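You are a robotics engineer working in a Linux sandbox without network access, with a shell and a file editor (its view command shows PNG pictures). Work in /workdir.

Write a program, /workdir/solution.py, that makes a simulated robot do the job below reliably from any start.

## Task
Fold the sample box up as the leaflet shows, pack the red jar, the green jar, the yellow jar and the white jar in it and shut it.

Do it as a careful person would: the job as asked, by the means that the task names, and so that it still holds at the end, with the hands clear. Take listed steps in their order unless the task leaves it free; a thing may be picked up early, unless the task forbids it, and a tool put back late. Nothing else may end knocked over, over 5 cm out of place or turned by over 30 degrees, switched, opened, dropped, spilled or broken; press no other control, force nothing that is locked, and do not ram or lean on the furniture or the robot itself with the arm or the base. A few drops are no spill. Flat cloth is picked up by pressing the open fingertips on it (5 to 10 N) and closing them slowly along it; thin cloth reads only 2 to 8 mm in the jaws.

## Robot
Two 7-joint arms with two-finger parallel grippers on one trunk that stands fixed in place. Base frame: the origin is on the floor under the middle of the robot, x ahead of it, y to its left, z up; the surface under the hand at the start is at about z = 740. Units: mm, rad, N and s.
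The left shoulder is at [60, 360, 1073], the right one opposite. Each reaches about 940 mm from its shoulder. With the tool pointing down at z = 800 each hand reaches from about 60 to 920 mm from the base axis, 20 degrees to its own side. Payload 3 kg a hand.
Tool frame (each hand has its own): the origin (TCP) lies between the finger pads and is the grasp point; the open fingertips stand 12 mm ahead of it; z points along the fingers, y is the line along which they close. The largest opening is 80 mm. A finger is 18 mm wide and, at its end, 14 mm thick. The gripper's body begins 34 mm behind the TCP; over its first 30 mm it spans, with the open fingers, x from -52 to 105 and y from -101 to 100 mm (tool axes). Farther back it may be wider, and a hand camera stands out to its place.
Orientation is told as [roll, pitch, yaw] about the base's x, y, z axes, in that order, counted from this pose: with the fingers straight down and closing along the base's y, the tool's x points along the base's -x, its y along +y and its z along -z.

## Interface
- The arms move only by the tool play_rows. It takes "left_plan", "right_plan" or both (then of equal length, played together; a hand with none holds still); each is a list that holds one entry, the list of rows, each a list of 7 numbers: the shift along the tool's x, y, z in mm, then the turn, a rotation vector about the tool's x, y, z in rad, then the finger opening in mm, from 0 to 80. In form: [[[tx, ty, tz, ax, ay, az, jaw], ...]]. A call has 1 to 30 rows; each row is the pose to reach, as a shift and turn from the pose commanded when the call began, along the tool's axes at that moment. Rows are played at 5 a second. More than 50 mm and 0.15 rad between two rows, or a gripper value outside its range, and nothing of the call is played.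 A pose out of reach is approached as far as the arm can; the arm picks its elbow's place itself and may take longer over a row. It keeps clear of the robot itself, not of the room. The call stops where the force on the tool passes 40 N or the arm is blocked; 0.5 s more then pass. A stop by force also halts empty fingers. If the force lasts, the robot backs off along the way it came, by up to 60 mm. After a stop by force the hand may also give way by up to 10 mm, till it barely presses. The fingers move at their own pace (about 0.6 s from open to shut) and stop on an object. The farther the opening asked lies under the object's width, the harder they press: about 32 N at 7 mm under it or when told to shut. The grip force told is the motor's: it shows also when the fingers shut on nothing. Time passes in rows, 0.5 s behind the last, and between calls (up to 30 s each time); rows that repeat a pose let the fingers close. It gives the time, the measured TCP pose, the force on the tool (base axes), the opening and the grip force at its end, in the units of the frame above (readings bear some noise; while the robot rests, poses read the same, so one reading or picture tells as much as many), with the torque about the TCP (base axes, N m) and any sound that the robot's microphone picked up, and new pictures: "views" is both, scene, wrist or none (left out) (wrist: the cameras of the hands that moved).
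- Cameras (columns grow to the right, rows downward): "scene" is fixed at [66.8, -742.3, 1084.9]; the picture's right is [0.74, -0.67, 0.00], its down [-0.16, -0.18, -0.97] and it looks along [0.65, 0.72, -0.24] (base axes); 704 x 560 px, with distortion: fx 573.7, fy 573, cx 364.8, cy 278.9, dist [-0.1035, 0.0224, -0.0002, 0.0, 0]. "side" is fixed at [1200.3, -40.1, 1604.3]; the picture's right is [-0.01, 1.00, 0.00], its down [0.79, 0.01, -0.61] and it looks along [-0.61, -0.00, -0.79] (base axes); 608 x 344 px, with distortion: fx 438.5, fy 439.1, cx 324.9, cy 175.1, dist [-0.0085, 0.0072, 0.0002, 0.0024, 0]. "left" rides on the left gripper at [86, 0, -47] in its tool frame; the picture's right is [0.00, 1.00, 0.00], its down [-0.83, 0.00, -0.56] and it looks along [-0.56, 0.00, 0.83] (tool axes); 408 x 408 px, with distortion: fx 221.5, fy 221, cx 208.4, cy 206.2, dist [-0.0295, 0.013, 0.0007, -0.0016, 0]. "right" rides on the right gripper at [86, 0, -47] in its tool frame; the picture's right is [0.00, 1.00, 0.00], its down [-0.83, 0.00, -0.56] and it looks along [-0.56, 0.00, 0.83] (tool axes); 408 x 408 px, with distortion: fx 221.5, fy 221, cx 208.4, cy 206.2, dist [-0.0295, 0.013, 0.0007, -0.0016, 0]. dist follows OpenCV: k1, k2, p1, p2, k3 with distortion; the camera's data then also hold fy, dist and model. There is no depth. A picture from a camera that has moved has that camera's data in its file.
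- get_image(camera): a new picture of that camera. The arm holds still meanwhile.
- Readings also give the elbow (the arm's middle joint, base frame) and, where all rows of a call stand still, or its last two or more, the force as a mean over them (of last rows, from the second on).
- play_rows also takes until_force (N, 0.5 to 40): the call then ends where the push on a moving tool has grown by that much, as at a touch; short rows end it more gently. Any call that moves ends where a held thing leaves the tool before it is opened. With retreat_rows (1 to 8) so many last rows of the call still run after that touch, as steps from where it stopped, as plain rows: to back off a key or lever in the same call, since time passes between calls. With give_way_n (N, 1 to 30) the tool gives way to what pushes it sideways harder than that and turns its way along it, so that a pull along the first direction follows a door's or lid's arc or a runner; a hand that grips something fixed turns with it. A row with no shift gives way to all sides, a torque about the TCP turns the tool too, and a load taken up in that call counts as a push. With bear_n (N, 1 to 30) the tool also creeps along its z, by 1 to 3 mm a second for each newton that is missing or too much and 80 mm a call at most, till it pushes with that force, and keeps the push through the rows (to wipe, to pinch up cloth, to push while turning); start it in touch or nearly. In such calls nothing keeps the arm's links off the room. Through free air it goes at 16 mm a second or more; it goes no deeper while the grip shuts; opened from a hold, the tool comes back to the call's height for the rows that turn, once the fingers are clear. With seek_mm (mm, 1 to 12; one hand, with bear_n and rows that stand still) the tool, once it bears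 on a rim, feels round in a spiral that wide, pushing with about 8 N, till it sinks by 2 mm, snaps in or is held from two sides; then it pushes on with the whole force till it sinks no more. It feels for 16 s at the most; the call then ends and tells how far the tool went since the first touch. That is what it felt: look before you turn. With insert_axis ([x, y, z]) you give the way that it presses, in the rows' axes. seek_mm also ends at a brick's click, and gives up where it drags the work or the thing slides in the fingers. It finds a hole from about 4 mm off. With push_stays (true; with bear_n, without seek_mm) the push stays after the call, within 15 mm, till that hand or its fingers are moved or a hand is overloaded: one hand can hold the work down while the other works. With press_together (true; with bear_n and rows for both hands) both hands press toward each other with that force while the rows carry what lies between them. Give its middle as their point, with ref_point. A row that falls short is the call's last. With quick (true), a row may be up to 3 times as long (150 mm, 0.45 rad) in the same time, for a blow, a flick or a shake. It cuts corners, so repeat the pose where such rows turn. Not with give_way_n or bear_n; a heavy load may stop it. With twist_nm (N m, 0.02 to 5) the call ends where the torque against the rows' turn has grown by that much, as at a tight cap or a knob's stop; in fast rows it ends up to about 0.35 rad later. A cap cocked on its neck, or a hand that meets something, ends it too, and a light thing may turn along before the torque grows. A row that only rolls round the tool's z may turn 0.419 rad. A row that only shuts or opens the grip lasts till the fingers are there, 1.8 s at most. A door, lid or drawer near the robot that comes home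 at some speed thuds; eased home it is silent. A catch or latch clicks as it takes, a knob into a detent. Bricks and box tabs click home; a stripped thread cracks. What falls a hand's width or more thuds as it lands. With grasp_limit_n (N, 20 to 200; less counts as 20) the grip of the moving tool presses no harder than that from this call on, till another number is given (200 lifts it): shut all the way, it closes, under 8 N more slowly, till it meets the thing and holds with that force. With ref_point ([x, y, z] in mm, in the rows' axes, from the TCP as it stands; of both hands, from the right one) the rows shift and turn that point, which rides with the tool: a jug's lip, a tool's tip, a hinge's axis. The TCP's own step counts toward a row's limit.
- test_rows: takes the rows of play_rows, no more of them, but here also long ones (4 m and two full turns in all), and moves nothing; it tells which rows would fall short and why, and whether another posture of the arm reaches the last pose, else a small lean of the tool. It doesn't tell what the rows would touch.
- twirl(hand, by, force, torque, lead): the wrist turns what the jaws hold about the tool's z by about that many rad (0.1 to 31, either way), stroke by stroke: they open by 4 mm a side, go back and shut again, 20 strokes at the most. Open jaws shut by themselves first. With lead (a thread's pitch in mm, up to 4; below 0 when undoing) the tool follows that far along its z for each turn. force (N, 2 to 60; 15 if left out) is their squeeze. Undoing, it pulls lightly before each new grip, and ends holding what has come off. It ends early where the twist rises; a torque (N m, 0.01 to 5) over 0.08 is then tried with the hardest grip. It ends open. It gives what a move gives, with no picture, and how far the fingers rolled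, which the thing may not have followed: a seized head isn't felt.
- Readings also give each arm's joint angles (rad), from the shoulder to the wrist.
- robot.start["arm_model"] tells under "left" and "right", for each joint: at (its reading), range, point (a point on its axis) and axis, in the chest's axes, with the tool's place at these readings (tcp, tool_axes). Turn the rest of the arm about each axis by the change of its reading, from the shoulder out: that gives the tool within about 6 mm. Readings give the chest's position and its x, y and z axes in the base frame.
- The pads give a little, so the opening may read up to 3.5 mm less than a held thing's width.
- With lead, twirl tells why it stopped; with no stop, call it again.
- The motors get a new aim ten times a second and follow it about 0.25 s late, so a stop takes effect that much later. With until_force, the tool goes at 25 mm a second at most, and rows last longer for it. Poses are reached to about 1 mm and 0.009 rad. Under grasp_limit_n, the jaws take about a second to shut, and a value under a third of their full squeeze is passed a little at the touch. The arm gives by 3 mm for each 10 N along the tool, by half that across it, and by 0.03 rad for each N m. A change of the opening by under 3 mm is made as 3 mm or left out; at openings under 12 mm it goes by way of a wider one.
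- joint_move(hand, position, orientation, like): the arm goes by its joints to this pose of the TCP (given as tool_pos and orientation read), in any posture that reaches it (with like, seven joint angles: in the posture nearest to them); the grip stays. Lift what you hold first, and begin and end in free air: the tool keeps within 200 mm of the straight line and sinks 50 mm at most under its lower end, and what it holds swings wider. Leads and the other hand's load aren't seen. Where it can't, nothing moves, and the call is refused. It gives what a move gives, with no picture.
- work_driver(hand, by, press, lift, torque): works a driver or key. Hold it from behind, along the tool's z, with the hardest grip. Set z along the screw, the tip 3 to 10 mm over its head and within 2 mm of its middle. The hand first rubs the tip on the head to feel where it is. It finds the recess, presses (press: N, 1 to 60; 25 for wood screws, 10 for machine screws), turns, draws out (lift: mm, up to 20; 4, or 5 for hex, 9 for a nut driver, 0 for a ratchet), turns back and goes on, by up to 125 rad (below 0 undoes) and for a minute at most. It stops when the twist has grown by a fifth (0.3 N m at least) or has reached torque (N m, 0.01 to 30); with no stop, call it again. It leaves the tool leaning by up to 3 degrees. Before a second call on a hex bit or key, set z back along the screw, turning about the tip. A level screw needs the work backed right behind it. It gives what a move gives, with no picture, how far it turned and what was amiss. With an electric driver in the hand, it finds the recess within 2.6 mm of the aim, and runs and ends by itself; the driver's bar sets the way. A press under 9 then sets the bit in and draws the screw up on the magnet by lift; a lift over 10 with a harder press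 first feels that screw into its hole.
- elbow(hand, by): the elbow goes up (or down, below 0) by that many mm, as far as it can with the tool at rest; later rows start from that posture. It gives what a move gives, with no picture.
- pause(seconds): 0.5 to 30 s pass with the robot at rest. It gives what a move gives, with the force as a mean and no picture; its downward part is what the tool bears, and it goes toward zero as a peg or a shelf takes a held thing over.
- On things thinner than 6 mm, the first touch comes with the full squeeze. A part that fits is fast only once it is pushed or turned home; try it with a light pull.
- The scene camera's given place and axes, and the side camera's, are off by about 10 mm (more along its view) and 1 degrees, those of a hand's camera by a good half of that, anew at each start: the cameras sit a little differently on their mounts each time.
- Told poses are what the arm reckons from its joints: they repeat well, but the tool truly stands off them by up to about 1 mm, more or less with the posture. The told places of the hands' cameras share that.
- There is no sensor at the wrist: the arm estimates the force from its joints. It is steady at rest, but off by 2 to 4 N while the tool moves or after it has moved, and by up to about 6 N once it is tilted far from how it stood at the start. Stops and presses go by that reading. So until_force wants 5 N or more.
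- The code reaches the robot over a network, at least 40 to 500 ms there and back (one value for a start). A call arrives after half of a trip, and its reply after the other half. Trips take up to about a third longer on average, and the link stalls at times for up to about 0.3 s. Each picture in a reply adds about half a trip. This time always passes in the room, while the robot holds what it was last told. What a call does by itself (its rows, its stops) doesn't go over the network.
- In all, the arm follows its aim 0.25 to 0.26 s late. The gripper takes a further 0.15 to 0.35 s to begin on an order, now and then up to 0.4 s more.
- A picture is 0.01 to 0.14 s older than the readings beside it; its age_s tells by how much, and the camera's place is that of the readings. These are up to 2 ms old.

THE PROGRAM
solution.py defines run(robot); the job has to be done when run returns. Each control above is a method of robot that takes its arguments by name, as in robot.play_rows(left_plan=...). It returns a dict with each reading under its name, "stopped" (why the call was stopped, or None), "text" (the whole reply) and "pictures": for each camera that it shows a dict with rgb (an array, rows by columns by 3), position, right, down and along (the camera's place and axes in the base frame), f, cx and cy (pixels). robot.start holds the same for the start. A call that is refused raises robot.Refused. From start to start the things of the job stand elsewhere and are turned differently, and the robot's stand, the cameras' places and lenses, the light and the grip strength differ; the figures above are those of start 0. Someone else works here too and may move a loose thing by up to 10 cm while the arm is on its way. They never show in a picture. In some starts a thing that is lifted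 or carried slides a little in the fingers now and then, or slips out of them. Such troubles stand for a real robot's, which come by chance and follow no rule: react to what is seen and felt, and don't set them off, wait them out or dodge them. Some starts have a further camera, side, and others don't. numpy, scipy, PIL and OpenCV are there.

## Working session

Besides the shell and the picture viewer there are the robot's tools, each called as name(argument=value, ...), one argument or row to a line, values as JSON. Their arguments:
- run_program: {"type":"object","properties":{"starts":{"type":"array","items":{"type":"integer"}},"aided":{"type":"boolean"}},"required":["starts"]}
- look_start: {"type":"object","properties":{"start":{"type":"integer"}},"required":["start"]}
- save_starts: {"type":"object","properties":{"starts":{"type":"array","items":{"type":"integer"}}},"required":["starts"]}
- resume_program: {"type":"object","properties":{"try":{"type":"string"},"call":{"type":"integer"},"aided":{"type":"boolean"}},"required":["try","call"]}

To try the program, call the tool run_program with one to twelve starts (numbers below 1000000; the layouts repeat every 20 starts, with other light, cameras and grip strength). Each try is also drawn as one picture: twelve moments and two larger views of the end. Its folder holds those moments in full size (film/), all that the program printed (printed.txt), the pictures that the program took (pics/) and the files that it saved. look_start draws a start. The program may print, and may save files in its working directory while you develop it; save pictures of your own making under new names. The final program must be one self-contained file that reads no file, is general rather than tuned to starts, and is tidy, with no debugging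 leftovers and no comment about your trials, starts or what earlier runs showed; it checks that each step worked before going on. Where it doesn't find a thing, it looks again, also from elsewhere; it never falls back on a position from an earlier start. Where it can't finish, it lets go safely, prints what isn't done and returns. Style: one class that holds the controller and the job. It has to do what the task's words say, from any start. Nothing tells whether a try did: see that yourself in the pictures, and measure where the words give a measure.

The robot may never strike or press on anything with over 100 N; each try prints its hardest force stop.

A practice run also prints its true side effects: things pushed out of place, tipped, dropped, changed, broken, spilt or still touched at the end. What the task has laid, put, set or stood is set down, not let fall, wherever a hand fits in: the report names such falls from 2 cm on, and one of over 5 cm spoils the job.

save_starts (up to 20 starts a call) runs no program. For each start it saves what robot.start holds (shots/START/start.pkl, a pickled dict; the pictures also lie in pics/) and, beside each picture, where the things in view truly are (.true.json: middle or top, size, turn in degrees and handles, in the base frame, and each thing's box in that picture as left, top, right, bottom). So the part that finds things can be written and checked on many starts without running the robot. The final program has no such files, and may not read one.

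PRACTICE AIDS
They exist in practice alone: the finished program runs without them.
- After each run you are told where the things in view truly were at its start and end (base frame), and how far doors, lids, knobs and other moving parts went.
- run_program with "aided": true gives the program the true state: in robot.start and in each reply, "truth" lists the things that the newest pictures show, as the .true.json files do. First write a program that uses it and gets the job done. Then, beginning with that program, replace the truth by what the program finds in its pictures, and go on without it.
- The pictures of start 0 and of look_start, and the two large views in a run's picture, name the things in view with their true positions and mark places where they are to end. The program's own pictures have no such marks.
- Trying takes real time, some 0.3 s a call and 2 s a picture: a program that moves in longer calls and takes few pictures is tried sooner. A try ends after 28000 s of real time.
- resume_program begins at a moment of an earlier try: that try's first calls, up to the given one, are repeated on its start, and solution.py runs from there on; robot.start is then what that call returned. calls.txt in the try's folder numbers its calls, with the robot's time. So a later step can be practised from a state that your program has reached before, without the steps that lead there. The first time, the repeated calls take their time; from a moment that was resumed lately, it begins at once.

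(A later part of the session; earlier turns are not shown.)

```bash
cd /workdir; sed -n 331,624p src/d_job.py
```

```text
        x, y = self.cells[..., 0], self.cells[..., 1]
        spots = self.cells[table & (x > max(edge + 70, 400)) & (x < 700) & (y > 0) & (x % 12 == 0) & (y % 12 == 0)]
        return sorted(spots, key=lambda spot: np.linalg.norm(spot - near))

    def grip_for(self, name):
        """The left hand's orientation (base frame) in which its fingers keep clearest of the other jars and the box."""
        place, axis = self.jars[name], self.axis[name]
        yaws = range(-30, 151, 10) if axis[2] else (np.degrees(np.arctan2(axis[1], axis[0])) + vec(30, 120)) % 180 - 30

        def room(yaw):
            gaps = [48]
            for finger in (place + s * 35 * turn(Z, yaw)[:2, 0] for s in (-1, 1)):
                x, y, _ = np.abs(self.to_box(vec(*finger, TABLE)))
                gaps += [self.gap(finger, name), abs(max(x - 85, y - 74)) - 5 + JAR_RADIUS]
            return min(gaps) - 0.02 * abs(yaw - 10)
        tool = turn(Z, max(yaws, key=room) + 180 - self.pose[2]) @ FRONT
        return turn(Z, self.pose[2]) @ self.within_reach('left', self.to_box(vec(*place, TABLE)), tool)

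    def hover(self, name, height):
        """Brings the open left hand over a jar and takes a picture."""
        tool = self.grip_for(name)
        self.go('left', [(vec(*self.jars[name], TABLE + z), tool, 60) for z in (max(height, 100), height)], step=30, rest=1)
        return self.photos(['left'])[0]

    def come_over(self, name):
        """Follows a jar, wherever it has got to, till the left hand is right over it."""
        for _ in range(5):
            self.rise(120)
            places = ((540, 230), self.pose[:2] + (0, 90), (640, 300), (440, 400), (620, 80))
            if name not in self.jars and not any(self.sight(name, *self.look_down({'left': place}, 330)) for place in places):
                break
            expected = self.jars[name]
            if self.sight(name, self.hover(name, 135)) and np.linalg.norm(self.jars[name] - expected) < 15:
                return
        raise RuntimeError(f'the {name} jar is not to be seen')

    def grasp(self, name):
        """Takes the jar under the left hand; gives the orientation that it is held in."""
        tool, place = self.grip_for(name), vec(*self.jars[name], TABLE + GRASP)
        self.go('left', [(vec(*place[:2], self.aim['left'][0][2]), tool, 60), (place + 26 * Z, tool, 60)], step=25)
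        if self.touch('left', (place, tool, 60), force=8) or not 25 < self.grip('left', 0) < 42:
            raise RuntimeError(f'the {name} jar is not between the fingers')
        self.carried = name
        return tool

    def pick_up(self, name):
        """Takes a jar with the left hand, standing it up first if it has fallen over; gives the hand's orientation."""
        doubted = np.zeros(2)
        for _ in range(8):
            self.come_over(name)
            place = self.jars[name]
            if self.axis[name][2] < 1:
                self.stand_up(name)
            elif np.linalg.norm(place - doubted) < 4:
                return self.grasp(name)
            else:
                match, seen = self.find_jar(name, self.hover(name, 58))
                if match > 0.35 and np.linalg.norm(seen - place) < 5:
                    return self.grasp(name)
                doubted = place
        raise RuntimeError(f'the {name} jar does not stand where it was seen')

    def set_down(self, place, tool, floor=0, lift=0):
        """Carries the held jar to a place, lowers it till it stands, and lets go."""
        spot = vec(*place, TABLE + GRASP + floor)
        position, orientation = self.aim['left']
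        height = max(position[2], TABLE + GRASP + lift)
        self.go('left', [(vec(*position[:2], height), orientation, 0), (vec(*place, height), tool, 0)], step=25)
        stands = self.touch('left', (spot - 3 * Z, tool, 0), force=7)
        if stands and self.aim['left'][0][2] > spot[2] + 16:
            self.go('left', (vec(*place, height), tool, 0), step=15)
            raise RuntimeError(f'something is under the {self.carried} jar')
        self.jars[self.carried], self.carried = vec(*place), None
        self.go('left', self.shifted('left', 0.7 * Z))
        self.grip('left', 47)
        self.go('left', self.shifted('left', 90 * Z), step=25)

    def stand_up(self, name):
        """Rolls a fallen jar a quarter turn over its rim; if the hand has no room to lean there, carries it elsewhere first."""
        place, axis = self.jars[name], self.axis[name]
        box = np.vstack([points[0, 0, :, :2] for points in self.shape(self.pose, self.angles).values()])
        _, depth = self.free_table()

        def room(spot):
            reach = 240 - abs(np.linalg.norm(spot - SHOULDER['left']) - 495)
            beyond = depth[np.abs(self.cells[0, :, 1] - spot[1]) < 110].min() - spot[0] - 70
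            return min(self.gap(spot, name), np.linalg.norm(box - spot, axis=1).min(), reach, beyond, 130)
        spot = max(self.free_spots(place), key=room, default=place)
        if room(place) < room(spot) - 10:
            self.set_down(spot, self.grasp(name), lift=72)
            return
        way = X[:2] if axis[2] else axis[:2]
        sign = 1 if way @ turn(Z, 150)[:2, 0] > 0 else -1
        level = turn(Z, np.degrees(np.arctan2(*sign * way[::-1]))) @ NEAR
        first, last = (24, -46) if sign > 0 else (46, -24)      # the camera keeps the hand from leaning far to its side

        def pose(slant, height, jaw=None):
            tool = lean(*slant * way) @ level
            return vec(*place, TABLE + height) - 3 * tool[:, 2], tool, jaw
        self.go('left', [pose(0, 130, 60), pose(first, 110), pose(first, 50)], step=30)
        if self.touch('left', pose(first, JAR_RADIUS), force=8) or not 34 < self.grip('left', 0) < 42:
            raise RuntimeError(f'the fallen {name} jar is not between the fingers')
        self.go('left', [pose(first, 30), pose(last, 30)], step=10)
        self.touch('left', pose(last, JAR_RADIUS), force=7)
        self.grip('left', 47)
        self.wait(1)
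        self.go('left', pose(last, 110), step=20)

    def all_packed(self, names):
        return all(map(self.is_packed, names))

    def pack(self):
        """Sets the first jar that is not yet packed into a free place in the box."""
        name = next(itertools.filterfalse(self.is_packed, JARS))
        others = [self.to_box(vec(*self.jars[other], TABLE))[:2] for other in JARS if other != name and self.is_packed(other)]

        def room(slot):
            fingers = [slot + (s * 30, 0) for s in (-1, 1)]
            return min([min(np.linalg.norm(slot - other) - 44, *(np.linalg.norm(f - other) - 28 for f in fingers)) for other in others] + [0])
        slots = [vec(x, y) for y in (26, -22) for x in (-32, 32)] + [vec(x, y) for y in range(-34, 39, 6) for x in range(-40, 41, 5)]
        slot = max(slots, key=room)
        tool = self.pick_up(name)
        if tool[2, 2] > -0.997:         # held aslant, far out: bring it nearer and take it anew
            spot = max(self.free_spots(self.jars[name]), key=lambda s: min(self.gap(s, name), 80, self.to_box(vec(*s, TABLE))[1] / -2,
                                                                            780 - np.linalg.norm(s - SHOULDER['left'])))
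            self.set_down(spot, tool, lift=45)
            self.pick_up(name)
        self.set_down(self.to_base(vec(*slot, 0))[:2], turn(Z, self.pose[2]) @ FRONT, floor=CARD, lift=72)

    def check_packed(self):
        """Looks into the box from above and keeps as packed only the jars that are seen standing there."""
        self.look()
        self.go('left', self.at((0, 10, 190), FRONT, jaw=80), rest=1)
        view, = self.photos(['left'])
        for name in filter(self.is_packed, JARS):
            self.sight(name, view)

    # ------------------------------------------------------------------ shutting the lid

    def crease_back_wall(self):
        """Lifts the lid by its flap till the back wall has taken a set and stays off the table."""
        flap = self.angles['flap']

        def pose(a, bow=0, back=0, jaw=None):
            tool = turn(X, a + bow + flap - 90) @ NEAR
            point = vec(0, 76.5, 1.5) + sum(length * swing(Y, b)[0] for length, b in ((53, a), (143, a + bow), (22, a + bow + flap)))
            return self.at(point - back * tool[:, 2], tool, jaw=jaw)
        self.go('right', pose(0, back=90, jaw=40))
        self.go('right', pose(0), step=20)
        if not 1 < self.grip('right', 0) < 7:
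            raise RuntimeError('the flap is not between the fingers')
        self.go('right', [pose(a, min(11, 0.4 * a)) for a in range(4, 65, 4)], step=20)
        self.wait(5)
        if self.reading['right_gripper_width'] < 1:
            raise RuntimeError('the flap slipped from the fingers')
        self.go('right', [pose(56, 11), pose(48, 11), pose(50), pose(42), pose(34)], step=20)
        self.grip('right', 50)
        self.go('right', pose(34, back=50))
        self.go('right', self.shifted('right', 80 * Y, jaw=0))

    def behind_lid(self, back, lid, distance, slant, jaw):
        """The right hand's leading fingertip on the lid's outer face, at these angles and so far from the lid's crease."""
        along, normal = swing(Y, back + lid)
        tool = lean(0, slant) @ NEAR
        point = vec(0, 76.5, 1.5) + 53 * swing(Y, back)[0] + distance * along
        return self.at(point + normal * (1.5 + 7 * abs(tool[:, 1] @ normal)), tool, vec(0, jaw / 2 + 7, 12), jaw)

    def cupping(self, gap, back=90):
        """The wide open right hand: one finger behind the back wall, the other on the lid, open by `gap` degrees."""
        a, recline = np.radians(gap), turn(X, back - 90)
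        slant = gap + np.degrees(np.arcsin((1.5 - 1.8 * np.sin(a) + 10.5 * np.cos(a)) / 80))
        return self.at(vec(0, 76.5, 1.5) + recline @ vec(0, 1.8, 42.5), recline @ lean(0, slant) @ NEAR, vec(0, -40, 12), 80)

    def raise_lid(self):
        """Pushes the lid up from behind till the back wall stands, then on over the box."""
        first = min(self.angles['back'], 70) - 5
        self.go('right', [self.behind_lid(a, 0, distance, 48, 0) for a, distance in ((first + 8, 197), (first, 162), (first, 127))])
        self.go('right', [self.behind_lid(a, 0, np.interp(a, (40, 90), (127, 119)), np.interp(a, (50, 90), (48, 55)), np.interp(a, (50, 90), (0, 80)))
                          for a in np.linspace(first + 4, 90, 13)], step=15)
        self.go('right', [self.behind_lid(90, a, np.interp(a, (0, 35), (119, 86)), np.interp(a, (0, 35), (55, 61)), 80)
                          for a in range(0, 31, 6)], step=15)
        self.go('right', [self.cupping(gap) for gap in (55, 50, 45, 40, 36, 32)], step=5)

    def return_lid(self):
        """Brings a lid that has been creased and has sprung open over the box again."""
        start = vec(self.angles['back'], self.angles['lid'])
        back = min(start[0] + (130 - start.sum()) / 1.75, 90)       # both creases give under one finger
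        end, start = vec(back, 130 - back), start - 8
        self.go('right', [self.behind_lid(*start, distance, 50, 80) for distance in (170, 100)], step=25)
        self.go('right', [self.behind_lid(*start + f * (end - start), 100 - 12 * f, 50, 80) for f in np.linspace(0, 1, 10)], step=10)
        self.go('right', [self.cupping(90 - end[1] + f * (end[1] - 58), back + f * (90 - back)) for f in np.linspace(0, 1, 6)], step=5)

    def tuck_flap(self, tool):
        """Bends the flap in with the left hand and lowers it behind the front wall; tells whether the lid then came down."""
        def pushing(gap, droop):
            along, normal = swing(Y, 180 + droop)
            edge = vec(0, 76.5, 54.5) + 143 * swing(Y, 180 - gap)[0]
            return self.at(edge + 26 * along + (1.5 + 9 * abs(tool[:, 0] @ normal)) * normal, tool, jaw=70)
        self.go('right', [self.cupping(gap) for gap in (28, 24)], step=5)
        position, orientation, _ = pushing(24, 36)
        self.go('left', [(position - 25 * turn(Z, self.pose[2])[:, 1], orientation, None), pushing(24, 36)], step=10)
        self.go('left', [pushing(24, droop) for droop in (42, 48, 54, 60, 66, 72, 78, 82, 86)], step=5)
        gaps = (22, 20, 18, 16.5, 15.5)
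        self.move({'left': [pushing(gap, np.interp(gap, (15.5, 24), (88, 86))) for gap in gaps],
                   'right': [self.cupping(gap) for gap in gaps]}, step=3)
        self.go('left', [self.shifted('left', (0, -12, 2)), self.shifted('left', (0, -60, 30))], step=6)
        return not self.go('right', [self.cupping(gap) for gap in (12, 8, 5, 3)], step=2, until_force=22)

    def shut(self):
        flat = self.angles['back'] < 15
        if flat:
            self.make_room()
        tool = lean(0, -70) @ BACK      # nearly level, so that the lid can come down over the hand
        self.rise(270)
        self.take_posture('left', self.at((0, -150, 270), tool), wrist=(1.6, 1.1, 0.7))
        self.hold('left', (0, -70, WALL), tool, 70, 13)
        if flat:
            self.angles['back'] = 27
            self.crease_back_wall()
        else:
            self.go('right', self.at((0, 330, 230), lean(0, 30) @ NEAR, jaw=0))
        if self.angles['lid'] < 15:
            self.raise_lid()
        else:
            self.return_lid()
        self.angles.update(back=90, lid=90, flap=88)
        self.aim['left'] = self.measured('left')
        self.settle('left', [self.shifted('left', (0, -5, 12)), self.shifted('left', (0, -45, 20))], step=10)
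        if not any(self.tuck_flap(tool) for _ in range(3)):
            raise RuntimeError('the lid catches on something')
        self.go('right', [self.cupping(gap) for gap in (1.5, 0.3)], step=2, until_force=20)
        self.wait(5)
        self.go('right', [self.shifted('right', (0, 3, 3)), self.shifted('right', (0, 10, 60))], step=4)

    def is_shut(self):
        return self.angles['back'] > 78 and self.angles['back'] + self.angles['lid'] > 172.5

    # ------------------------------------------------------------------ the job

    def steps(self):
        """Each step: what it is for, what does it, what measures the outcome, and whether it is done."""
        def measuring(*groups, **options):
            return partial(self.look, *groups, **options)

        def above(angle, *creases):
            return lambda: all(self.angles[crease] > angle for crease in creases)
        yield 'find the blank', self.survey, lambda: None, lambda: bool(self.views)
        for side, sign in (('near', 1), ('far', -1)):
            yield f'lift the {side} side', partial(self.start_side, side, sign), measuring([side + ' side']), above(23, side + ' side')
        for side, sign in (('far', -1), ('near', 1)):
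            yield f'stand the {side} side up', partial(self.stand_side, side, sign), measuring([side + ' side']), above(70, side + ' side')
        for end, sign in (('back', 1), ('front', -1)):
            ears = (f'near {end} ear', f'far {end} ear')
            yield (f'fold the {end} ears in', partial(self.fold_ears, end, sign),
                   measuring(['near side'], ['far side'], ears[:1], ears[1:]), above(70, *ears))
        yield 'roll the front wall over the ears', self.roll_front, self.look_at_wall, self.rolled
        yield 'lock the tabs', self.lock_tabs, self.look_at_wall, lambda: self.clicks >= 2
        for side, sign in (('far', -1), ('near', 1)):
            yield f'fold the {side} wing', partial(self.fold_wing, side, sign), measuring([side + ' wing']), above(87, side + ' wing')
        yield 'fold the flap', self.fold_flap, measuring(['flap']), above(60, 'flap')
        for count, name in enumerate(JARS, 1):
            yield f'pack the {name} jar', self.pack, self.check_packed, partial(self.all_packed, JARS[:count])
        yield 'shut the lid', self.shut, measuring(['back', 'lid'], height=250), self.is_shut

    def succeeds(self, what, action):
        try:
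            action()
        except (RuntimeError, self.robot.Refused) as trouble:
            print(f'{what}: {trouble}')
            self.let_go()
            return False
        return True

    def achieve(self, what, act, measure, done):
        """Works at one step till its outcome is seen; gives up after five tries or if nothing can be seen."""
        for _ in range(5):
            if done():
                return True
            self.succeeds(what, act)
            if not (self.succeeds(what, measure) or self.succeeds(what, measure)):
                return False
        return done()

    def run(self):
        steps = list(self.steps())
        for number, step in enumerate(steps):
            if not self.achieve(*step):
                print('Not done:', '; '.join(what for what, *_ in steps[number:]))
                return
        print('The box is folded, packed and shut.')


def run(robot):
    BoxPacker(robot).run()
```

```bash
cd /workdir; cat src/c_eye.py; cat src/z_dev.py; cat dev/mk dev/x dev/S
```

```text
    # ------------------------------------------------------------------ pictures

    def photos(self, hands=HANDS):
        return [self.develop(hand, self.note(self.robot.get_image(camera=hand))['pictures'][hand]) for hand in hands]

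    def develop(self, hand, picture):
        """Prepares a hand camera's picture: how much warmer than the blue table each pixel is."""
        rgb = cv2.GaussianBlur(picture['rgb'].astype(np.float32), (0, 0), 0.7)
        light = rgb.sum(axis=2) + 15
        warmth = (rgb[..., 0] - rgb[..., 2]) / light
        level = self.table_warmth.get(hand, np.percentile(warmth, 15))
        alike = warmth[np.abs(warmth - level) < 0.03]
        if alike.size > 10000:
            level = np.median(alike)
        self.table_warmth.setdefault(hand, level)
        tint = warmth - level
        greenish = (rgb[..., 1] - (rgb[..., 0] + rgb[..., 2]) / 2) / light
        lit = light > 110
        table, card = lit & (tint < 0.04) & (greenish < 0.04), lit & (tint > 0.13) & (np.abs(greenish) < 0.045)
        bright = light / (np.median(light[table | card]) if (table | card).any() else np.inf)
        amber = (tint > 0.25) & (greenish > 0.02) & (greenish < 0.35 * tint - 0.052)      # the jars' glass
        return {'hand': hand, 'origin': vec(*picture['position']),
                'axes': np.column_stack([picture[k] for k in ('right', 'down', 'along')]),
                'focal': vec(picture['f'], picture.get('fy', picture['f'])),
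                'centre': vec(picture['cx'], picture['cy']), 'dist': picture.get('dist', [0] * 5),
                'tint': tint, 'light': light, 'table': table, 'card': card, 'amber': amber,
                'red': (greenish < -0.045) & (tint > 0.13),
                'green': (greenish > 0.04) & (tint < 0.12),
                'yellow': (greenish > 0.033) & (tint > 0.2) & (bright > 0.75) & ~amber,
                'white': (np.abs(greenish) < 0.025) & (np.abs(tint - 0.085) < 0.04) & (bright > 1.08)}

    def project(self, view, points, mount=None):
        """Pixels of points in the base frame, and whether they lie ahead of the camera."""
        mount = self.mount[view['hand']] if mount is None else mount
        q = ((points - view['origin']) @ view['axes'] - mount[:3]) @ Rotation.from_rotvec(np.radians(mount[3:])).as_matrix()
        depth = np.maximum(q[..., 2], 20)
        x, y = q[..., 0] / depth, q[..., 1] / depth
        k1, k2, p1, p2, k3 = view['dist']
        r = np.minimum(x * x + y * y, 2.2)
        g = 1 + k1 * r + k2 * r ** 2 + k3 * r ** 3
        bent = np.stack([x * g + 2 * p1 * x * y + p2 * (r + 2 * x * x), y * g + p1 * (r + 2 * y * y) + 2 * p2 * x * y], -1)
        return bent * view['focal'] + view['centre'], q[..., 2] > 20

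    @staticmethod
    def sample(image, pixels):
        pixels = pixels.astype(np.float32)
        return cv2.remap(image.astype(np.float32), pixels[..., 0], pixels[..., 1], cv2.INTER_LINEAR)

    def from_above(self, view, image, height, cells=None):
        """An image of the view, laid out on the table's map as if all it shows lay at this height."""
        cells = self.cells if cells is None else cells
        pixels, ahead = self.project(view, np.dstack([cells, np.full(cells.shape[:2], TABLE + height)]))
        return self.sample(image, pixels) * ahead

    # ------------------------------------------------------------------ the box's shape

    @staticmethod
    def rims():
        """Points along each panel's outline, on both of its faces."""
        rims = {}
        for name, (_, _, _, outline) in PANELS.items():
            corners = np.array(outline, float)
            points, ways = [], []
            for a, b in zip(corners, np.roll(corners, -1, axis=0)):
                length = np.linalg.norm(b - a)
                for f in np.linspace(0, 1, int(length / 6) + 2)[:-1]:
                    points.append(a + f * (b - a))
                    ways.append((b - a) / length * (f > 0))
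            flat = np.array([points, np.add(points, ways)])
            rims[name] = np.stack([np.dstack([flat, np.full(flat.shape[:2], z)]) for z in (1.2, CARD)])
        return rims

    def shape(self, pose, angles):
        """The rim points in the base frame: panel -> array [face, point or its neighbour, number, xyz]."""
        frames = {'base': (turn(Z, pose[2]), vec(pose[0], pose[1], TABLE))}
        for name, (parent, crease, outward, _) in PANELS.items():
            if parent:
                rotation, shift = frames[parent]
                angle = angles['inner' if name == 'top' else name]      # the wall's narrow top takes half of the roll
                fold, pivot = turn(np.cross(outward, Z), angle), vec(*crease, CARD / 2)
                frames[name] = (rotation @ fold, shift + rotation @ (pivot - fold @ pivot))
        return {name: self.rim[name] @ rotation.T + shift for name, (rotation, shift) in frames.items()}

    @staticmethod
    def paint(size, polygons):
        mask = np.zeros(size, np.uint8)
        for points in polygons:
            if len(points) > 2:
                cv2.fillConvexPoly(mask, cv2.convexHull(np.round(points * 16).astype(np.int32)), 1, shift=4)
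        return mask

    def silhouette(self, view, shape, scale=1):
        seen = (self.project(view, points[:, 0].reshape(-1, 3)) for points in shape.values())
        return self.paint(tuple(scale * n for n in view['tint'].shape), [scale * pixels[ahead] for pixels, ahead in seen])

    def mismatch(self, views, pose, angles):
        """Pixels of bare table under the box's silhouette, less the pixels of card under it."""
        shape = self.shape(pose, angles)
        masks = [self.silhouette(view, shape) > 0 for view in views]
        return sum(int(v['table'][m].sum()) - int(v['card'][m].sum()) for v, m in zip(views, masks))

    def edges(self, view, shape, reach):
        """Pairs the silhouette's points with the card's edge against the table, up to `reach` pixels away.

        Gives (face, number) of each paired rim point, its outward direction in the picture, how far along
        that direction the edge lies, and the number of points that could have been paired.
        """
        mask = self.silhouette(view, shape, 2)
        pixels, ahead = self.project(view, np.concatenate(list(shape.values()), axis=2))
        way = pixels[1, 1] - pixels[1, 0]
        length = np.linalg.norm(way, axis=1)
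        number = np.tile(np.flatnonzero((length > 0.1) & ahead.all(axis=(0, 1))), 2)
        normal = way[number, ::-1] * (1, -1) / length[number, None] * np.repeat([1, -1], len(number) // 2)[:, None]
        face = ((pixels[1, 0, number] - pixels[0, 0, number]) * normal).sum(axis=1) > 0
        start = pixels[face.astype(int), 0, number]

        def across(image, offsets, scale=1):
            return self.sample(image, scale * (start[:, None] + normal[:, None] * np.asarray(offsets)[:, None]))
        cover = across(mask, [-3, -1, 1, 2.5, 4], 2)
        outer = (cover[:, :2].min(axis=1) > 0.5) & (cover[:, 2:].max(axis=1) < 0.5)
        offsets = np.arange(-reach - 2.5, reach + 3, 0.5)
        warm, card, table = (across(image, offsets) for image in (view['tint'] * view['light'], view['card'], view['table']))
        open_to_view = outer & ((card + table)[:, [0, -1]].min(axis=1) > 0.5)
        excess = warm[:, 5:-5] - (warm[:, 1:-9] + warm[:, 9:-1]) / 2
        crossing = (excess[:, :-1] > 0) & (excess[:, 1:] <= 0) & (card[:, 1:-10] > 0.5) & (table[:, 10:-1] > 0.5)
        place = offsets[5:-6] + 0.5 * excess[:, :-1] / np.maximum(excess[:, :-1] - excess[:, 1:], 1e-6)
        place = np.where(crossing, place, np.inf)
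        place = place[np.arange(len(place)), np.abs(place).argmin(axis=1)]
        good = outer & np.isfinite(place)
        found = ((start * normal).sum(axis=1) + place)[good]
        return (face[good].astype(int), number[good]), normal[good], found, int((open_to_view | good).sum())

    def fit(self, views, creases=(), calibrate=False, reaches=(6, 3, 3), within=1.5):
        """Fits the box's pose, the creases' angles and, if asked, the cameras' mounts to the card's edges.

        Gives the share of the visible silhouette that then lies on an edge.
        """
        def unpack(p):
            mounts = dict(zip(HANDS, p[-12:].reshape(2, 6))) if calibrate else self.mount
            return p[:3], {**self.angles, **dict(zip(creases, p[3:]))}, mounts

        def misses(p, pairs):
            pose, angles, mounts = unpack(p)
            points = np.concatenate(list(self.shape(pose, angles).values()), axis=2)[:, 0]
            return np.concatenate([(self.project(view, points[which], mounts[view['hand']])[0] * normal).sum(axis=1) - found
                                   for view, (which, normal, found, _) in zip(views, pairs)])
        p = np.concatenate([self.pose, [self.angles[c] for c in creases]] + [self.mount[h] for h in HANDS if calibrate])
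        prior, spread = p.copy(), np.array([30, 30, 10] + [4] * len(creases) + [8, 8, 8, 1, 1, 1] * 2 * calibrate)
        leeway = np.array([np.inf] * 3 + [7] * len(creases) + [np.inf] * 12 * calibrate)
        for reach in reaches:
            shape = self.shape(self.pose, self.angles)
            pairs = [self.edges(view, shape, reach) for view in views]
            p = least_squares(lambda q: np.concatenate([misses(q, pairs), 0.3 * (q - prior) / spread]), p,
                              bounds=(prior - leeway, prior + leeway), loss='cauchy', f_scale=reach / 5, x_scale=spread, max_nfev=15).x
            self.pose, self.angles, self.mount = unpack(p)
        return (np.abs(misses(p, pairs)) < within).sum() / max(sum(pair[3] for pair in pairs), 60)

    def search(self, views):
        """Finds the box anywhere on the table by sliding and turning its shadow, as a camera casts it, over the map."""
        maps = [(self.from_above(v, v['card'], CARD) - self.from_above(v, v['table'], CARD)).astype(np.float32) for v in views]
        best = (-np.inf, None)
        for yaw in range(0, 360, 3):
            shape, score = self.shape(vec(*self.pose[:2], yaw), self.angles), 0
            for view, image in zip(views, maps):
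                eye, shadows = view['origin'], []
                for points in shape.values():
                    rays = points[:, 0].reshape(-1, 3) - eye
                    spots = eye + rays * (TABLE - eye[2]) / np.minimum(rays[:, 2:], -50)
                    shadows.append((spots[:, 1::-1] - self.pose[1::-1]) / self.CELL + 100)
                shadow = self.paint((201, 201), shadows)
                kernel = 2.0 * shadow - cv2.dilate(shadow, np.ones((7, 7), np.uint8))
                score = score + cv2.filter2D(image, -1, kernel.astype(np.float32), borderType=cv2.BORDER_CONSTANT)
            cell = np.unravel_index(score.argmax(), score.shape)
            best = max(best, (score[cell], (*self.cells[cell], yaw)))
        self.pose = vec(*best[1])

    def read_creases(self, views, creases, expected):
        """Takes the angles of these creases that explain the views best; in doubt, those expected."""
        expected = tuple(expected[crease] for crease in creases)
        trials = itertools.product(np.arange(0, 111, 5 * len(creases)), repeat=len(creases))
        best = min(itertools.chain([expected], trials), key=lambda trial: (
            self.mismatch(views, self.pose, {**self.angles, **dict(zip(creases, trial))})
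            + 4 * np.abs(np.subtract(trial, expected)).sum()))
        self.angles = {**self.angles, **dict(zip(creases, best))}

    def check_unmoved(self, *hands):
        shape = self.shape(self.pose, self.angles)
        for view in self.photos(hands):
            under = cv2.erode(self.silhouette(view, shape), np.ones((11, 11), np.uint8)) > 0
            if view['table'][under].sum() > 0.03 * under.sum() + 300:
                raise RuntimeError('the box has been moved')

    # ------------------------------------------------------------------ the table and the jars

    @staticmethod
    def stand_out(image, grain):
        """For each cell of a map: by how much a disc of a jar's size there exceeds the ring around it."""
        radius = np.linalg.norm(np.mgrid[-24:25:grain, -24:25:grain], axis=0)
        disc, ring = radius < JAR_RADIUS - 0.5, (radius > JAR_RADIUS + 0.5) & (radius < 24.5)
        return cv2.filter2D(image.astype(np.float32), -1, disc / disc.sum() - ring / ring.sum())

    def patches(self, view, mask):
        """Places where the mask shows something of a jar's size, with table or card around it."""
        close = np.linalg.norm(self.cells - view['origin'][:2], axis=2) < 1.5 * (view['origin'][2] - TABLE)
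        rough = self.stand_out(self.from_above(view, mask, JAR_HEIGHT), self.CELL) * close
        ground = self.from_above(view, view['table'] | view['card'], JAR_HEIGHT)
        for _ in range(6):
            if rough.max() < 0.25:
                return
            middle = self.cells[np.unravel_index(rough.argmax(), rough.shape)]
            distance = np.linalg.norm(self.cells - middle, axis=2)
            rough[distance < 16] = 0
            if ground[(distance > 26) & (distance < 45)].mean() > 0.35:
                yield middle

    def find_jar(self, name, view):
        """How well the most lid-like patch of the jar's colour stands out, and its place."""
        radius = np.linalg.norm(AROUND, axis=2)
        best = (0, None)
        for middle in self.patches(view, view[name]):
            shade = self.from_above(view, view[name] * view['light'], JAR_HEIGHT, middle + AROUND)
            alike = np.exp(-((shade / max(np.percentile(shade[radius < 17], 65), 1) - 1) / 0.22) ** 2)
            fine = self.stand_out(alike, 1) * (radius < 20)
            if fine.max() > best[0]:
                best = (fine.max(), middle + AROUND[fine >= fine.max() - 0.01].mean(axis=0))
        return best

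    def jar_outline(self, eye, place, axis):
        """Where around a place the eye sees a jar's cap and label, and where its amber foot, if it lies along `axis`."""
        side = X if axis[2] else np.cross(Z, axis)
        ring = JAR_RADIUS * np.array([turn(axis, a) @ side for a in range(0, 360, 20)])
        centre = vec(*place, TABLE + (JAR_HEIGHT / 2 if axis[2] else JAR_RADIUS))
        parts = []
        for start, end in ((-7, 15), (-15, -7)):
            rays = np.vstack([centre + ring + along * axis for along in (start, end)]) - eye
            spots = (eye + rays * (TABLE + JAR_HEIGHT - eye[2]) / rays[:, 2:])[:, :2] - place - AROUND[0, 0]
            parts.append(self.paint(AROUND.shape[:2], [spots[:, ::-1]]) > 0)
        top, foot = parts
        return (top, foot & ~top) if (eye - centre) @ axis > -7 else (top & ~foot, foot)

    def read_jar(self, name, view):
        """Finds a jar however it lies: how well it fits, its place, and the way from its foot to its cap."""
        def total(image, zone):
            return cv2.filter2D(image, -1, zone.astype(np.float32), borderType=cv2.BORDER_CONSTANT)
        best = (0, None, None)
        for middle in self.patches(view, view[name] | view['amber']):
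            if any(np.linalg.norm(middle - place) < 30 for other, place in self.jars.items() if other != name):
                continue
            colour, amber = (self.from_above(view, view[key], JAR_HEIGHT, middle + AROUND).astype(np.float32) for key in (name, 'amber'))
            for axis in [Z, -Z] + [turn(Z, a) @ X for a in range(0, 360, 6)]:
                top, foot = self.jar_outline(view['origin'], middle, axis)
                whole = top | foot
                border = (cv2.dilate(whole.astype(np.uint8), np.ones((9, 9), np.uint8)) > 0) & ~whole
                match = (total(colour, top) + total(amber, foot)) / whole.sum() - total(colour + amber, border) / border.sum()
                if match.max() > best[0]:
                    best = (match.max(), middle + AROUND[match >= match.max() - 0.005].mean(axis=0), axis)
        return best

    def map_table(self, views):
        """Notes where these views show bare table and where they show jars."""
        for view in views:
            close = np.linalg.norm(self.cells - view['origin'][:2], axis=2) < 2 * (view['origin'][2] - TABLE)
            self.bare |= close & (self.from_above(view, view['table'], 0) > 0.6)
        for name in JARS:
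            match, place = max((self.find_jar(name, view) for view in views), key=lambda found: found[0])
            if match > (0.7 if name == 'white' else 0.55):      # the floor and the leaflet are white, too
                self.jars[name] = place
                self.covered |= np.linalg.norm(self.cells - place, axis=2) < 45

    def sight(self, name, view):
        """Takes from a view where a jar is and whether it has fallen over; tells whether the view shows it."""
        self.map_table([view])
        (match, place), axis = self.find_jar(name, view), Z
        if match < 0.78:
            match, place, axis = self.read_jar(name, view)
        self.jars.pop(name, None)
        if match > 0.5:
            self.jars[name], self.axis[name] = place, axis
        return name in self.jars

    def free_table(self):
        """The table's front edge, and for each y of the map how far out the table is free."""
        shape = self.shape(self.pose, dict.fromkeys(PANELS, 0.0))
        outlines = [(points[0, 0, :, 1::-1] - self.cells[0, 0, ::-1]) / self.CELL for points in shape.values()]
        self.covered |= self.paint(self.bare.shape, outlines) > 0
        bare = cv2.morphologyEx(self.bare.astype(np.uint8), cv2.MORPH_OPEN, np.ones((3, 3), np.uint8))
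        _, patches, sizes, _ = cv2.connectedComponentsWithStats(bare)
        top = np.isin(patches, 1 + np.flatnonzero(sizes[1:, cv2.CC_STAT_HEIGHT] * self.CELL > 200))
        xs, ys = self.cells[:, 0, 0], self.cells[0, :, 1]
        edge = np.percentile(xs[top.argmax(axis=0)][(np.abs(ys) < 450) & top.any(axis=0)], 35)
        blocked = (cv2.morphologyEx(bare | self.covered, cv2.MORPH_CLOSE, np.ones((9, 9), np.uint8)) == 0) & (xs[:, None] > edge + 220)
        blocked[-1] = True
        return edge, xs[blocked.argmax(axis=0)]

    # ------------------------------------------------------------------ looking

    def look_down(self, places, height=420):
        """Pictures straight down from over these places (hand -> x, y)."""
        tool = turn(Y, 34) @ NEUTRAL
        self.rise(200)
        self.move({hand: (vec(*place, TABLE + height) - tool @ CAMERA, tool, 80) for hand, place in places.items()}, rest=1)
        return self.photos(places)

    def perch(self, height, swivel=0):
        """Takes the hands over the box's two ends, from where their cameras face each other, and takes pictures."""
        self.rise(height)
        for hand, y, tool in (('left', -150, FRONT), ('right', 245, BACK)):
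            if self.aim[hand][1][2, 2] > -0.6 or abs(self.reading[hand + '_joint angles'][2]) > 1.3:
                self.rise(280)
                with contextlib.suppress(self.robot.Refused):
                    self.take_posture(hand, self.at((0, y, 280), tool))
        square = np.clip(180 - self.pose[2], -45, 45) if swivel else 0
        ways = {'left': self.at((0.7 * swivel, -130, height), turn(Z, square + swivel) @ FRONT, jaw=80),
                'right': self.at((0.7 * swivel, 245, height), turn(Z, square - swivel) @ BACK, jaw=80)}
        self.move(ways, rest=1)
        for hand in HANDS:
            if abs(self.reading[hand + '_joint angles'][2]) > 0.45:
                self.note(self.robot.elbow(hand=hand, by=250))
        return self.photos()

    def find_box(self):
        """Looks for the box from high above, from one place after another till its outline fits."""
        last_seen = self.pose
        for x, y in ((540, -200), (470, -330), (620, -100)):
            views = self.look_down({'left': (x + 20, y + 460), 'right': (x, y)})
            for _ in range(2):
                self.search(views)
            if self.fit(views, reaches=(12, 7, 4), within=5) > 0.5:
                return views
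            self.pose = last_seen
        raise RuntimeError('the box is not to be seen')

    def survey(self):
        """Finds the flat blank, uses it to calibrate the hand cameras, and maps the table."""
        views = self.find_box()
        for swivel in (150, 80, 0):
            views += self.perch(140, swivel)
        if self.fit(views, calibrate=True, reaches=(16, 10, 6, 3, 3)) < 0.75:
            self.mount = {hand: np.zeros(6) for hand in HANDS}
            raise RuntimeError('the pictures of the blank do not agree')
        self.map_table(views)
        self.views = views[-2:]
        self.fit(self.views)

    def look(self, *groups, height=140):
        """Measures the box's pose and the angles in each group of creases anew."""
        for lost in (False, True, True):
            if lost:
                self.map_table(self.find_box())
            self.views = self.perch(height)
            pose, expected = self.pose, dict(self.angles)
            for reaches in ((14, 6), (6, 3)):
                for group in groups:
                    self.read_creases(self.views, group, expected)
                self.fit(self.views, reaches=reaches)
            if self.fit(self.views, [crease for group in groups for crease in group]) > 0.6:
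                self.map_table(self.views)
                return
            self.pose, self.angles = pose, expected
        raise RuntimeError('the box does not look as it should')



# ---- development only
import pickle, traceback
SHORT = {'left side':'far side','right side':'near side','left front ear':'far front ear','right front ear':'near front ear','left back ear':'far back ear','right back ear':'near back ear','front wall':'front','inner wall':'inner','back wall':'back','lid':'lid','left lid wing':'far wing','right lid wing':'near wing','lid flap':'flap'}
def ab(n): return ''.join(w[0] for w in n.split()) if ' ' in n else n[:3]
def fm(v,n=1): return '('+','.join(f'{x+0:.{n}f}' for x in v)+')'
class Spy:
    def __init__(s, robot, dev): s.r=robot; s.dev=dev; s.start=robot.start; s.Refused=robot.Refused; s.n=0
    def __getattr__(s, k):
        def f(**kw):
            s.n+=1; r=getattr(s.r,k)(**kw); d=s.dev
            for t in r.get('truth') or []: d.T[t['name']]=t; d.Tn[t['name']]=s.n
            st=r.get('stopped')
            who='<'.join(f.name for f in traceback.extract_stack()[-2:-7:-1] if f.name not in('move','go','<lambda>','run'))
            open('trace.txt','a').write(f"{s.n} {r.get('t')} {k} {who} "+' '.join(f"{h[0].upper()}{fm(d.to_box(np.array(r[h+'_tool_pos'])))}F{fm(np.array(r[h+'_wrist_force'])@turn(Z,d.pose[2]),0)}w{r[h+'_gripper_width']:.0f}q{r[h+'_joint angles'][2]:.1f}" for h in HANDS if h+'_tool_pos' in r)+f" {(st or '')[:90]} {r.get('heard') or ''}\n")
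            if 'left_joint angles' in r: open('joints.txt','a').write(f"{s.n} "+' '.join(str(x) for h in HANDS for x in r[h+'_joint angles'])+'\n')
            for l in str(r.get('text')).splitlines():
                if l and not re.match(r'(t:|left_|right_|chest|stops so|stopped|heard|(left|right) joints allow|(left|right) hand out of reach|truth|picture)',l) and k!='get_image': d.log('  NOTE',who,l[:150])
            if st and 'changed' not in st: d.log('  stop',who,st[:100])
            tx=str(r.get('text'))
            if 'out of reach' in tx and k!='elbow': d.log('  TEXT',who,[l.replace('out of reach, approached as far as the arm can','')[:120] for l in tx.splitlines() if 'out of reach' in l])
            if r.get('heard'): d.log('  heard',r['heard'])
            return r
        return f
class Dev(BoxPacker):
    def __init__(s, robot):
        s.T={}; s.Tn={}; s.q=None; s.jm={}; super().__init__(Spy(robot,s))
    def log(s,*a): open('log.txt','a').write(f"[{s.robot.n} {s.reading.get('t',0):.0f}s] "+' '.join(map(str,a))+'\n')
    def fit(s,*a,**k): s.q=super().fit(*a,**k); return s.q
    def find_jar(s,n,v):
        r=super().find_jar(n,v); s.jm[n]=r[0]; return r
    def sight(s,n,v):
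        r=super().sight(n,v); t=s.T.get(n+' jar')
        s.log('  there',n,round(v['origin'][2]-787),r,'%.2f'%s.jm[n],fm(s.jars[n]-t['centre'][:2]) if t and n in s.jars else '',fm(s.axis[n]) if s.axis[n][2]<1 else ''); return r
    def stand_up(s,n): s.log('  STAND',n,fm(s.jars[n],0),fm(s.axis[n])); super().stand_up(n)
    def report(s,tag,creases=()):
        o=f'{tag} q{s.q:.2f} {fm(s.pose,0)}'; b=s.T.get('sample box')
        if b: o+=f" err{fm((s.pose[:2]-b['centre'][:2])@turn(Z,s.pose[2])[:2,:2])}y{(s.pose[2]-b['yaw']+180)%360-180:.1f}"+(f" tilt{b['tilt']}" if b['tilt'] else '')
        for k,v in SHORT.items():
            t=s.T.get('sample box '+k,{}).get('now')
            if v in creases or (t is not None and s.Tn['sample box '+k]>=s.robot.n-1 and abs(t-s.angles[v])>7): o+=f" {ab(v)}={s.angles[v]:.0f}"+(f"/{t:.0f}" if t is not None else '')
        s.log(o)
        pickle.dump({k:getattr(s,k) for k in KEEP},open(f'state_{s.robot.n:03d}.pkl','wb'))
    def jarlog(s):
        s.log('  jars',*[f"{n[0]}{fm(p-s.T[n+' jar']['centre'][:2],0) if n+' jar' in s.T else fm(p,0)}" for n,p in s.jars.items()])
    def survey(s):
        try: super().survey()
        finally:
            s.report('survey'); e,d=s.free_table(); s.log('  mount',*[fm(m) for m in s.mount.values()],'edge',e,'depth',fm(d[40:230:20],0)); s.jarlog()
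    def look(s,*g,**k):
        try: super().look(*g,**k)
        finally: s.report('look',[c for x in g for c in x])
    def slide(s,t): s.log('  slide',fm(t,0)); super().slide(t)
    def set_down(s,p,*a,**k): s.log('  set',s.carried,fm(p,0)); super().set_down(p,*a,**k)
    def let_go(s):
        import sys; s.log('  TROUBLE',sys.exc_info()[1]); super().let_go()
    def steps(s):
        for what,act,m,done in list(super().steps())[FIRST:LAST]:
            def a(what=what,act=act,n=itertools.count()): s.log('==',what,next(n) or ''); act()
            yield what,a,m,done
KEEP=('clicks','mount','table_warmth','bare','covered','pose','angles','jars','axis')
FIRST,LAST,STATE=0,99,None
def run(robot):
    d=Dev(robot)
    if STATE:
        import base64,zlib
        for k,v in pickle.loads(zlib.decompress(base64.b64decode(STATE))).items(): setattr(d,k,v)
    d.run(); d.log('end')
#!/bin/bash
# mk [final] | mk FIRST LAST [state.pkl]
cd /workdir; cat src/a_head.py src/b_arm.py src/c_eye.py src/d_job.py > solution.py
[ "$1" = final ] && exit
cat src/z_dev.py >> solution.py
[ -n "$1" ] && echo "FIRST,LAST=$1,$2" >> solution.py
[ -n "$3" ] && python3 -c "
import base64,zlib,sys; print('STATE=%r'%base64.b64encode(zlib.compress(open('$3','rb').read())))" >> solution.py
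python3 -c "import ast;ast.parse(open('solution.py').read())"
#!/bin/bash
# x state.pkl < experiment body (function body using s)
cd /workdir; dev/mk 0 0 $1
{ cat <<'F'
def tr(s,tag,*names,cam='scene'):
    s.robot.get_image(camera=cam); r=s.reading
    s.log(tag,*[f"{ab(n)}={s.T.get('sample box '+n,{}).get('now')}" for n in names],*[f"{h[0].upper()}{fm(s.to_box(s.measured(h)[0]))}F{fm(np.array(r[h+'_wrist_force'])@turn(Z,s.pose[2]),0)}w{r[h+'_gripper_width']:.1f}" for h in HANDS])
def experiment(s):
F
sed 's/^/    /'; echo "Dev.run=experiment"; } >> solution.py
python3 -c "import ast;ast.parse(open('solution.py').read())"
#!/usr/bin/env python3
import sys,glob,os,re
runs=sorted(os.listdir('/workdir/runs')); n=sys.argv[1] if len(sys.argv)>1 else runs[-1].split('_')[0]
for d in [r for r in runs if r.startswith(n+'_')]:
    if len(sys.argv)>2 and not any(d.endswith('start'+a) for a in sys.argv[2:]): continue
    out=[]; qs=[]; errs=[]
    for l in open(f'/workdir/runs/{d}/log.txt'):
        m=re.match(r'\[(\d+) (\d+)s\] (.*)',l.rstrip())
        if not m: continue
        c,t,x=m.groups(); x=x.strip()
        if x.startswith('=='):
            if re.search(r'\d$',x): out.append(f'\n  [{c}] AGAIN {x[3:]}:')
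            continue
        if x.startswith(('look','survey')):
            q=float(re.search(r'q([\d.]+)',x).group(1)); qs.append(q); e=re.search(r'err\(([-\d.]+),([-\d.]+)\)y([-\d.]+)(.*)',x)
            if e:
                errs.append([float(v) for v in e.groups()[:3]]); rest=e.group(4).strip()
            else: rest=x.split(')',1)[1].strip()
            if x.startswith('survey'): out.append(x.split(' err')[0][7:])
            rest=' '.join(w for w in rest.split() if not re.fullmatch(r'\w+=-?\d+/-?\d+',w) or abs(eval(w.split('=')[1].replace('/','-')))>3 or w[:3] in('bac','lid'))
            if rest: out.append(rest+';')
        elif x.startswith('mount'): out.append('edge'+x.split('edge')[1].split('depth')[0][:4])
        elif x.startswith('jars'): 
            if len(qs)==1 or re.search(r'[(,]-?(\d\d|[6-9])',x): out.append(x)
        elif x.startswith('there'):
            w=x.split(); e=max(map(abs,eval(w[5]))) if len(w)>5 else 0
            if w[3]!='True' or float(w[4])<0.78 or e>2.5: out.append('{'+x[6:]+'}')
        elif x.startswith('slide'): out.append('>'+x[6:])
        elif x.startswith('set'): out.append(x.split()[1])
        elif x.startswith('heard'): out.append('*'+x[6:]+'*')
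        elif 'held thing' in x and ('close_wall' in x or 'seat_tabs' in x): pass
        elif x=='end': out.append(f'END {c} {t}s')
        else: out.append(f'\n  [{c}] {x[:110]}\n   ')
    import numpy as np
    E=np.array(errs or [[0,0,0]])
    print(f'## {d} qmin {min(qs or [0])} err {np.median(E,0).round(1)} max {np.abs(E).max(0)}\n   ',' '.join(out))
    p=open(f'/workdir/runs/{d}/printed.txt').read()
    if 'Traceback' in p: print(p[p.index('Traceback'):][-700:])
```

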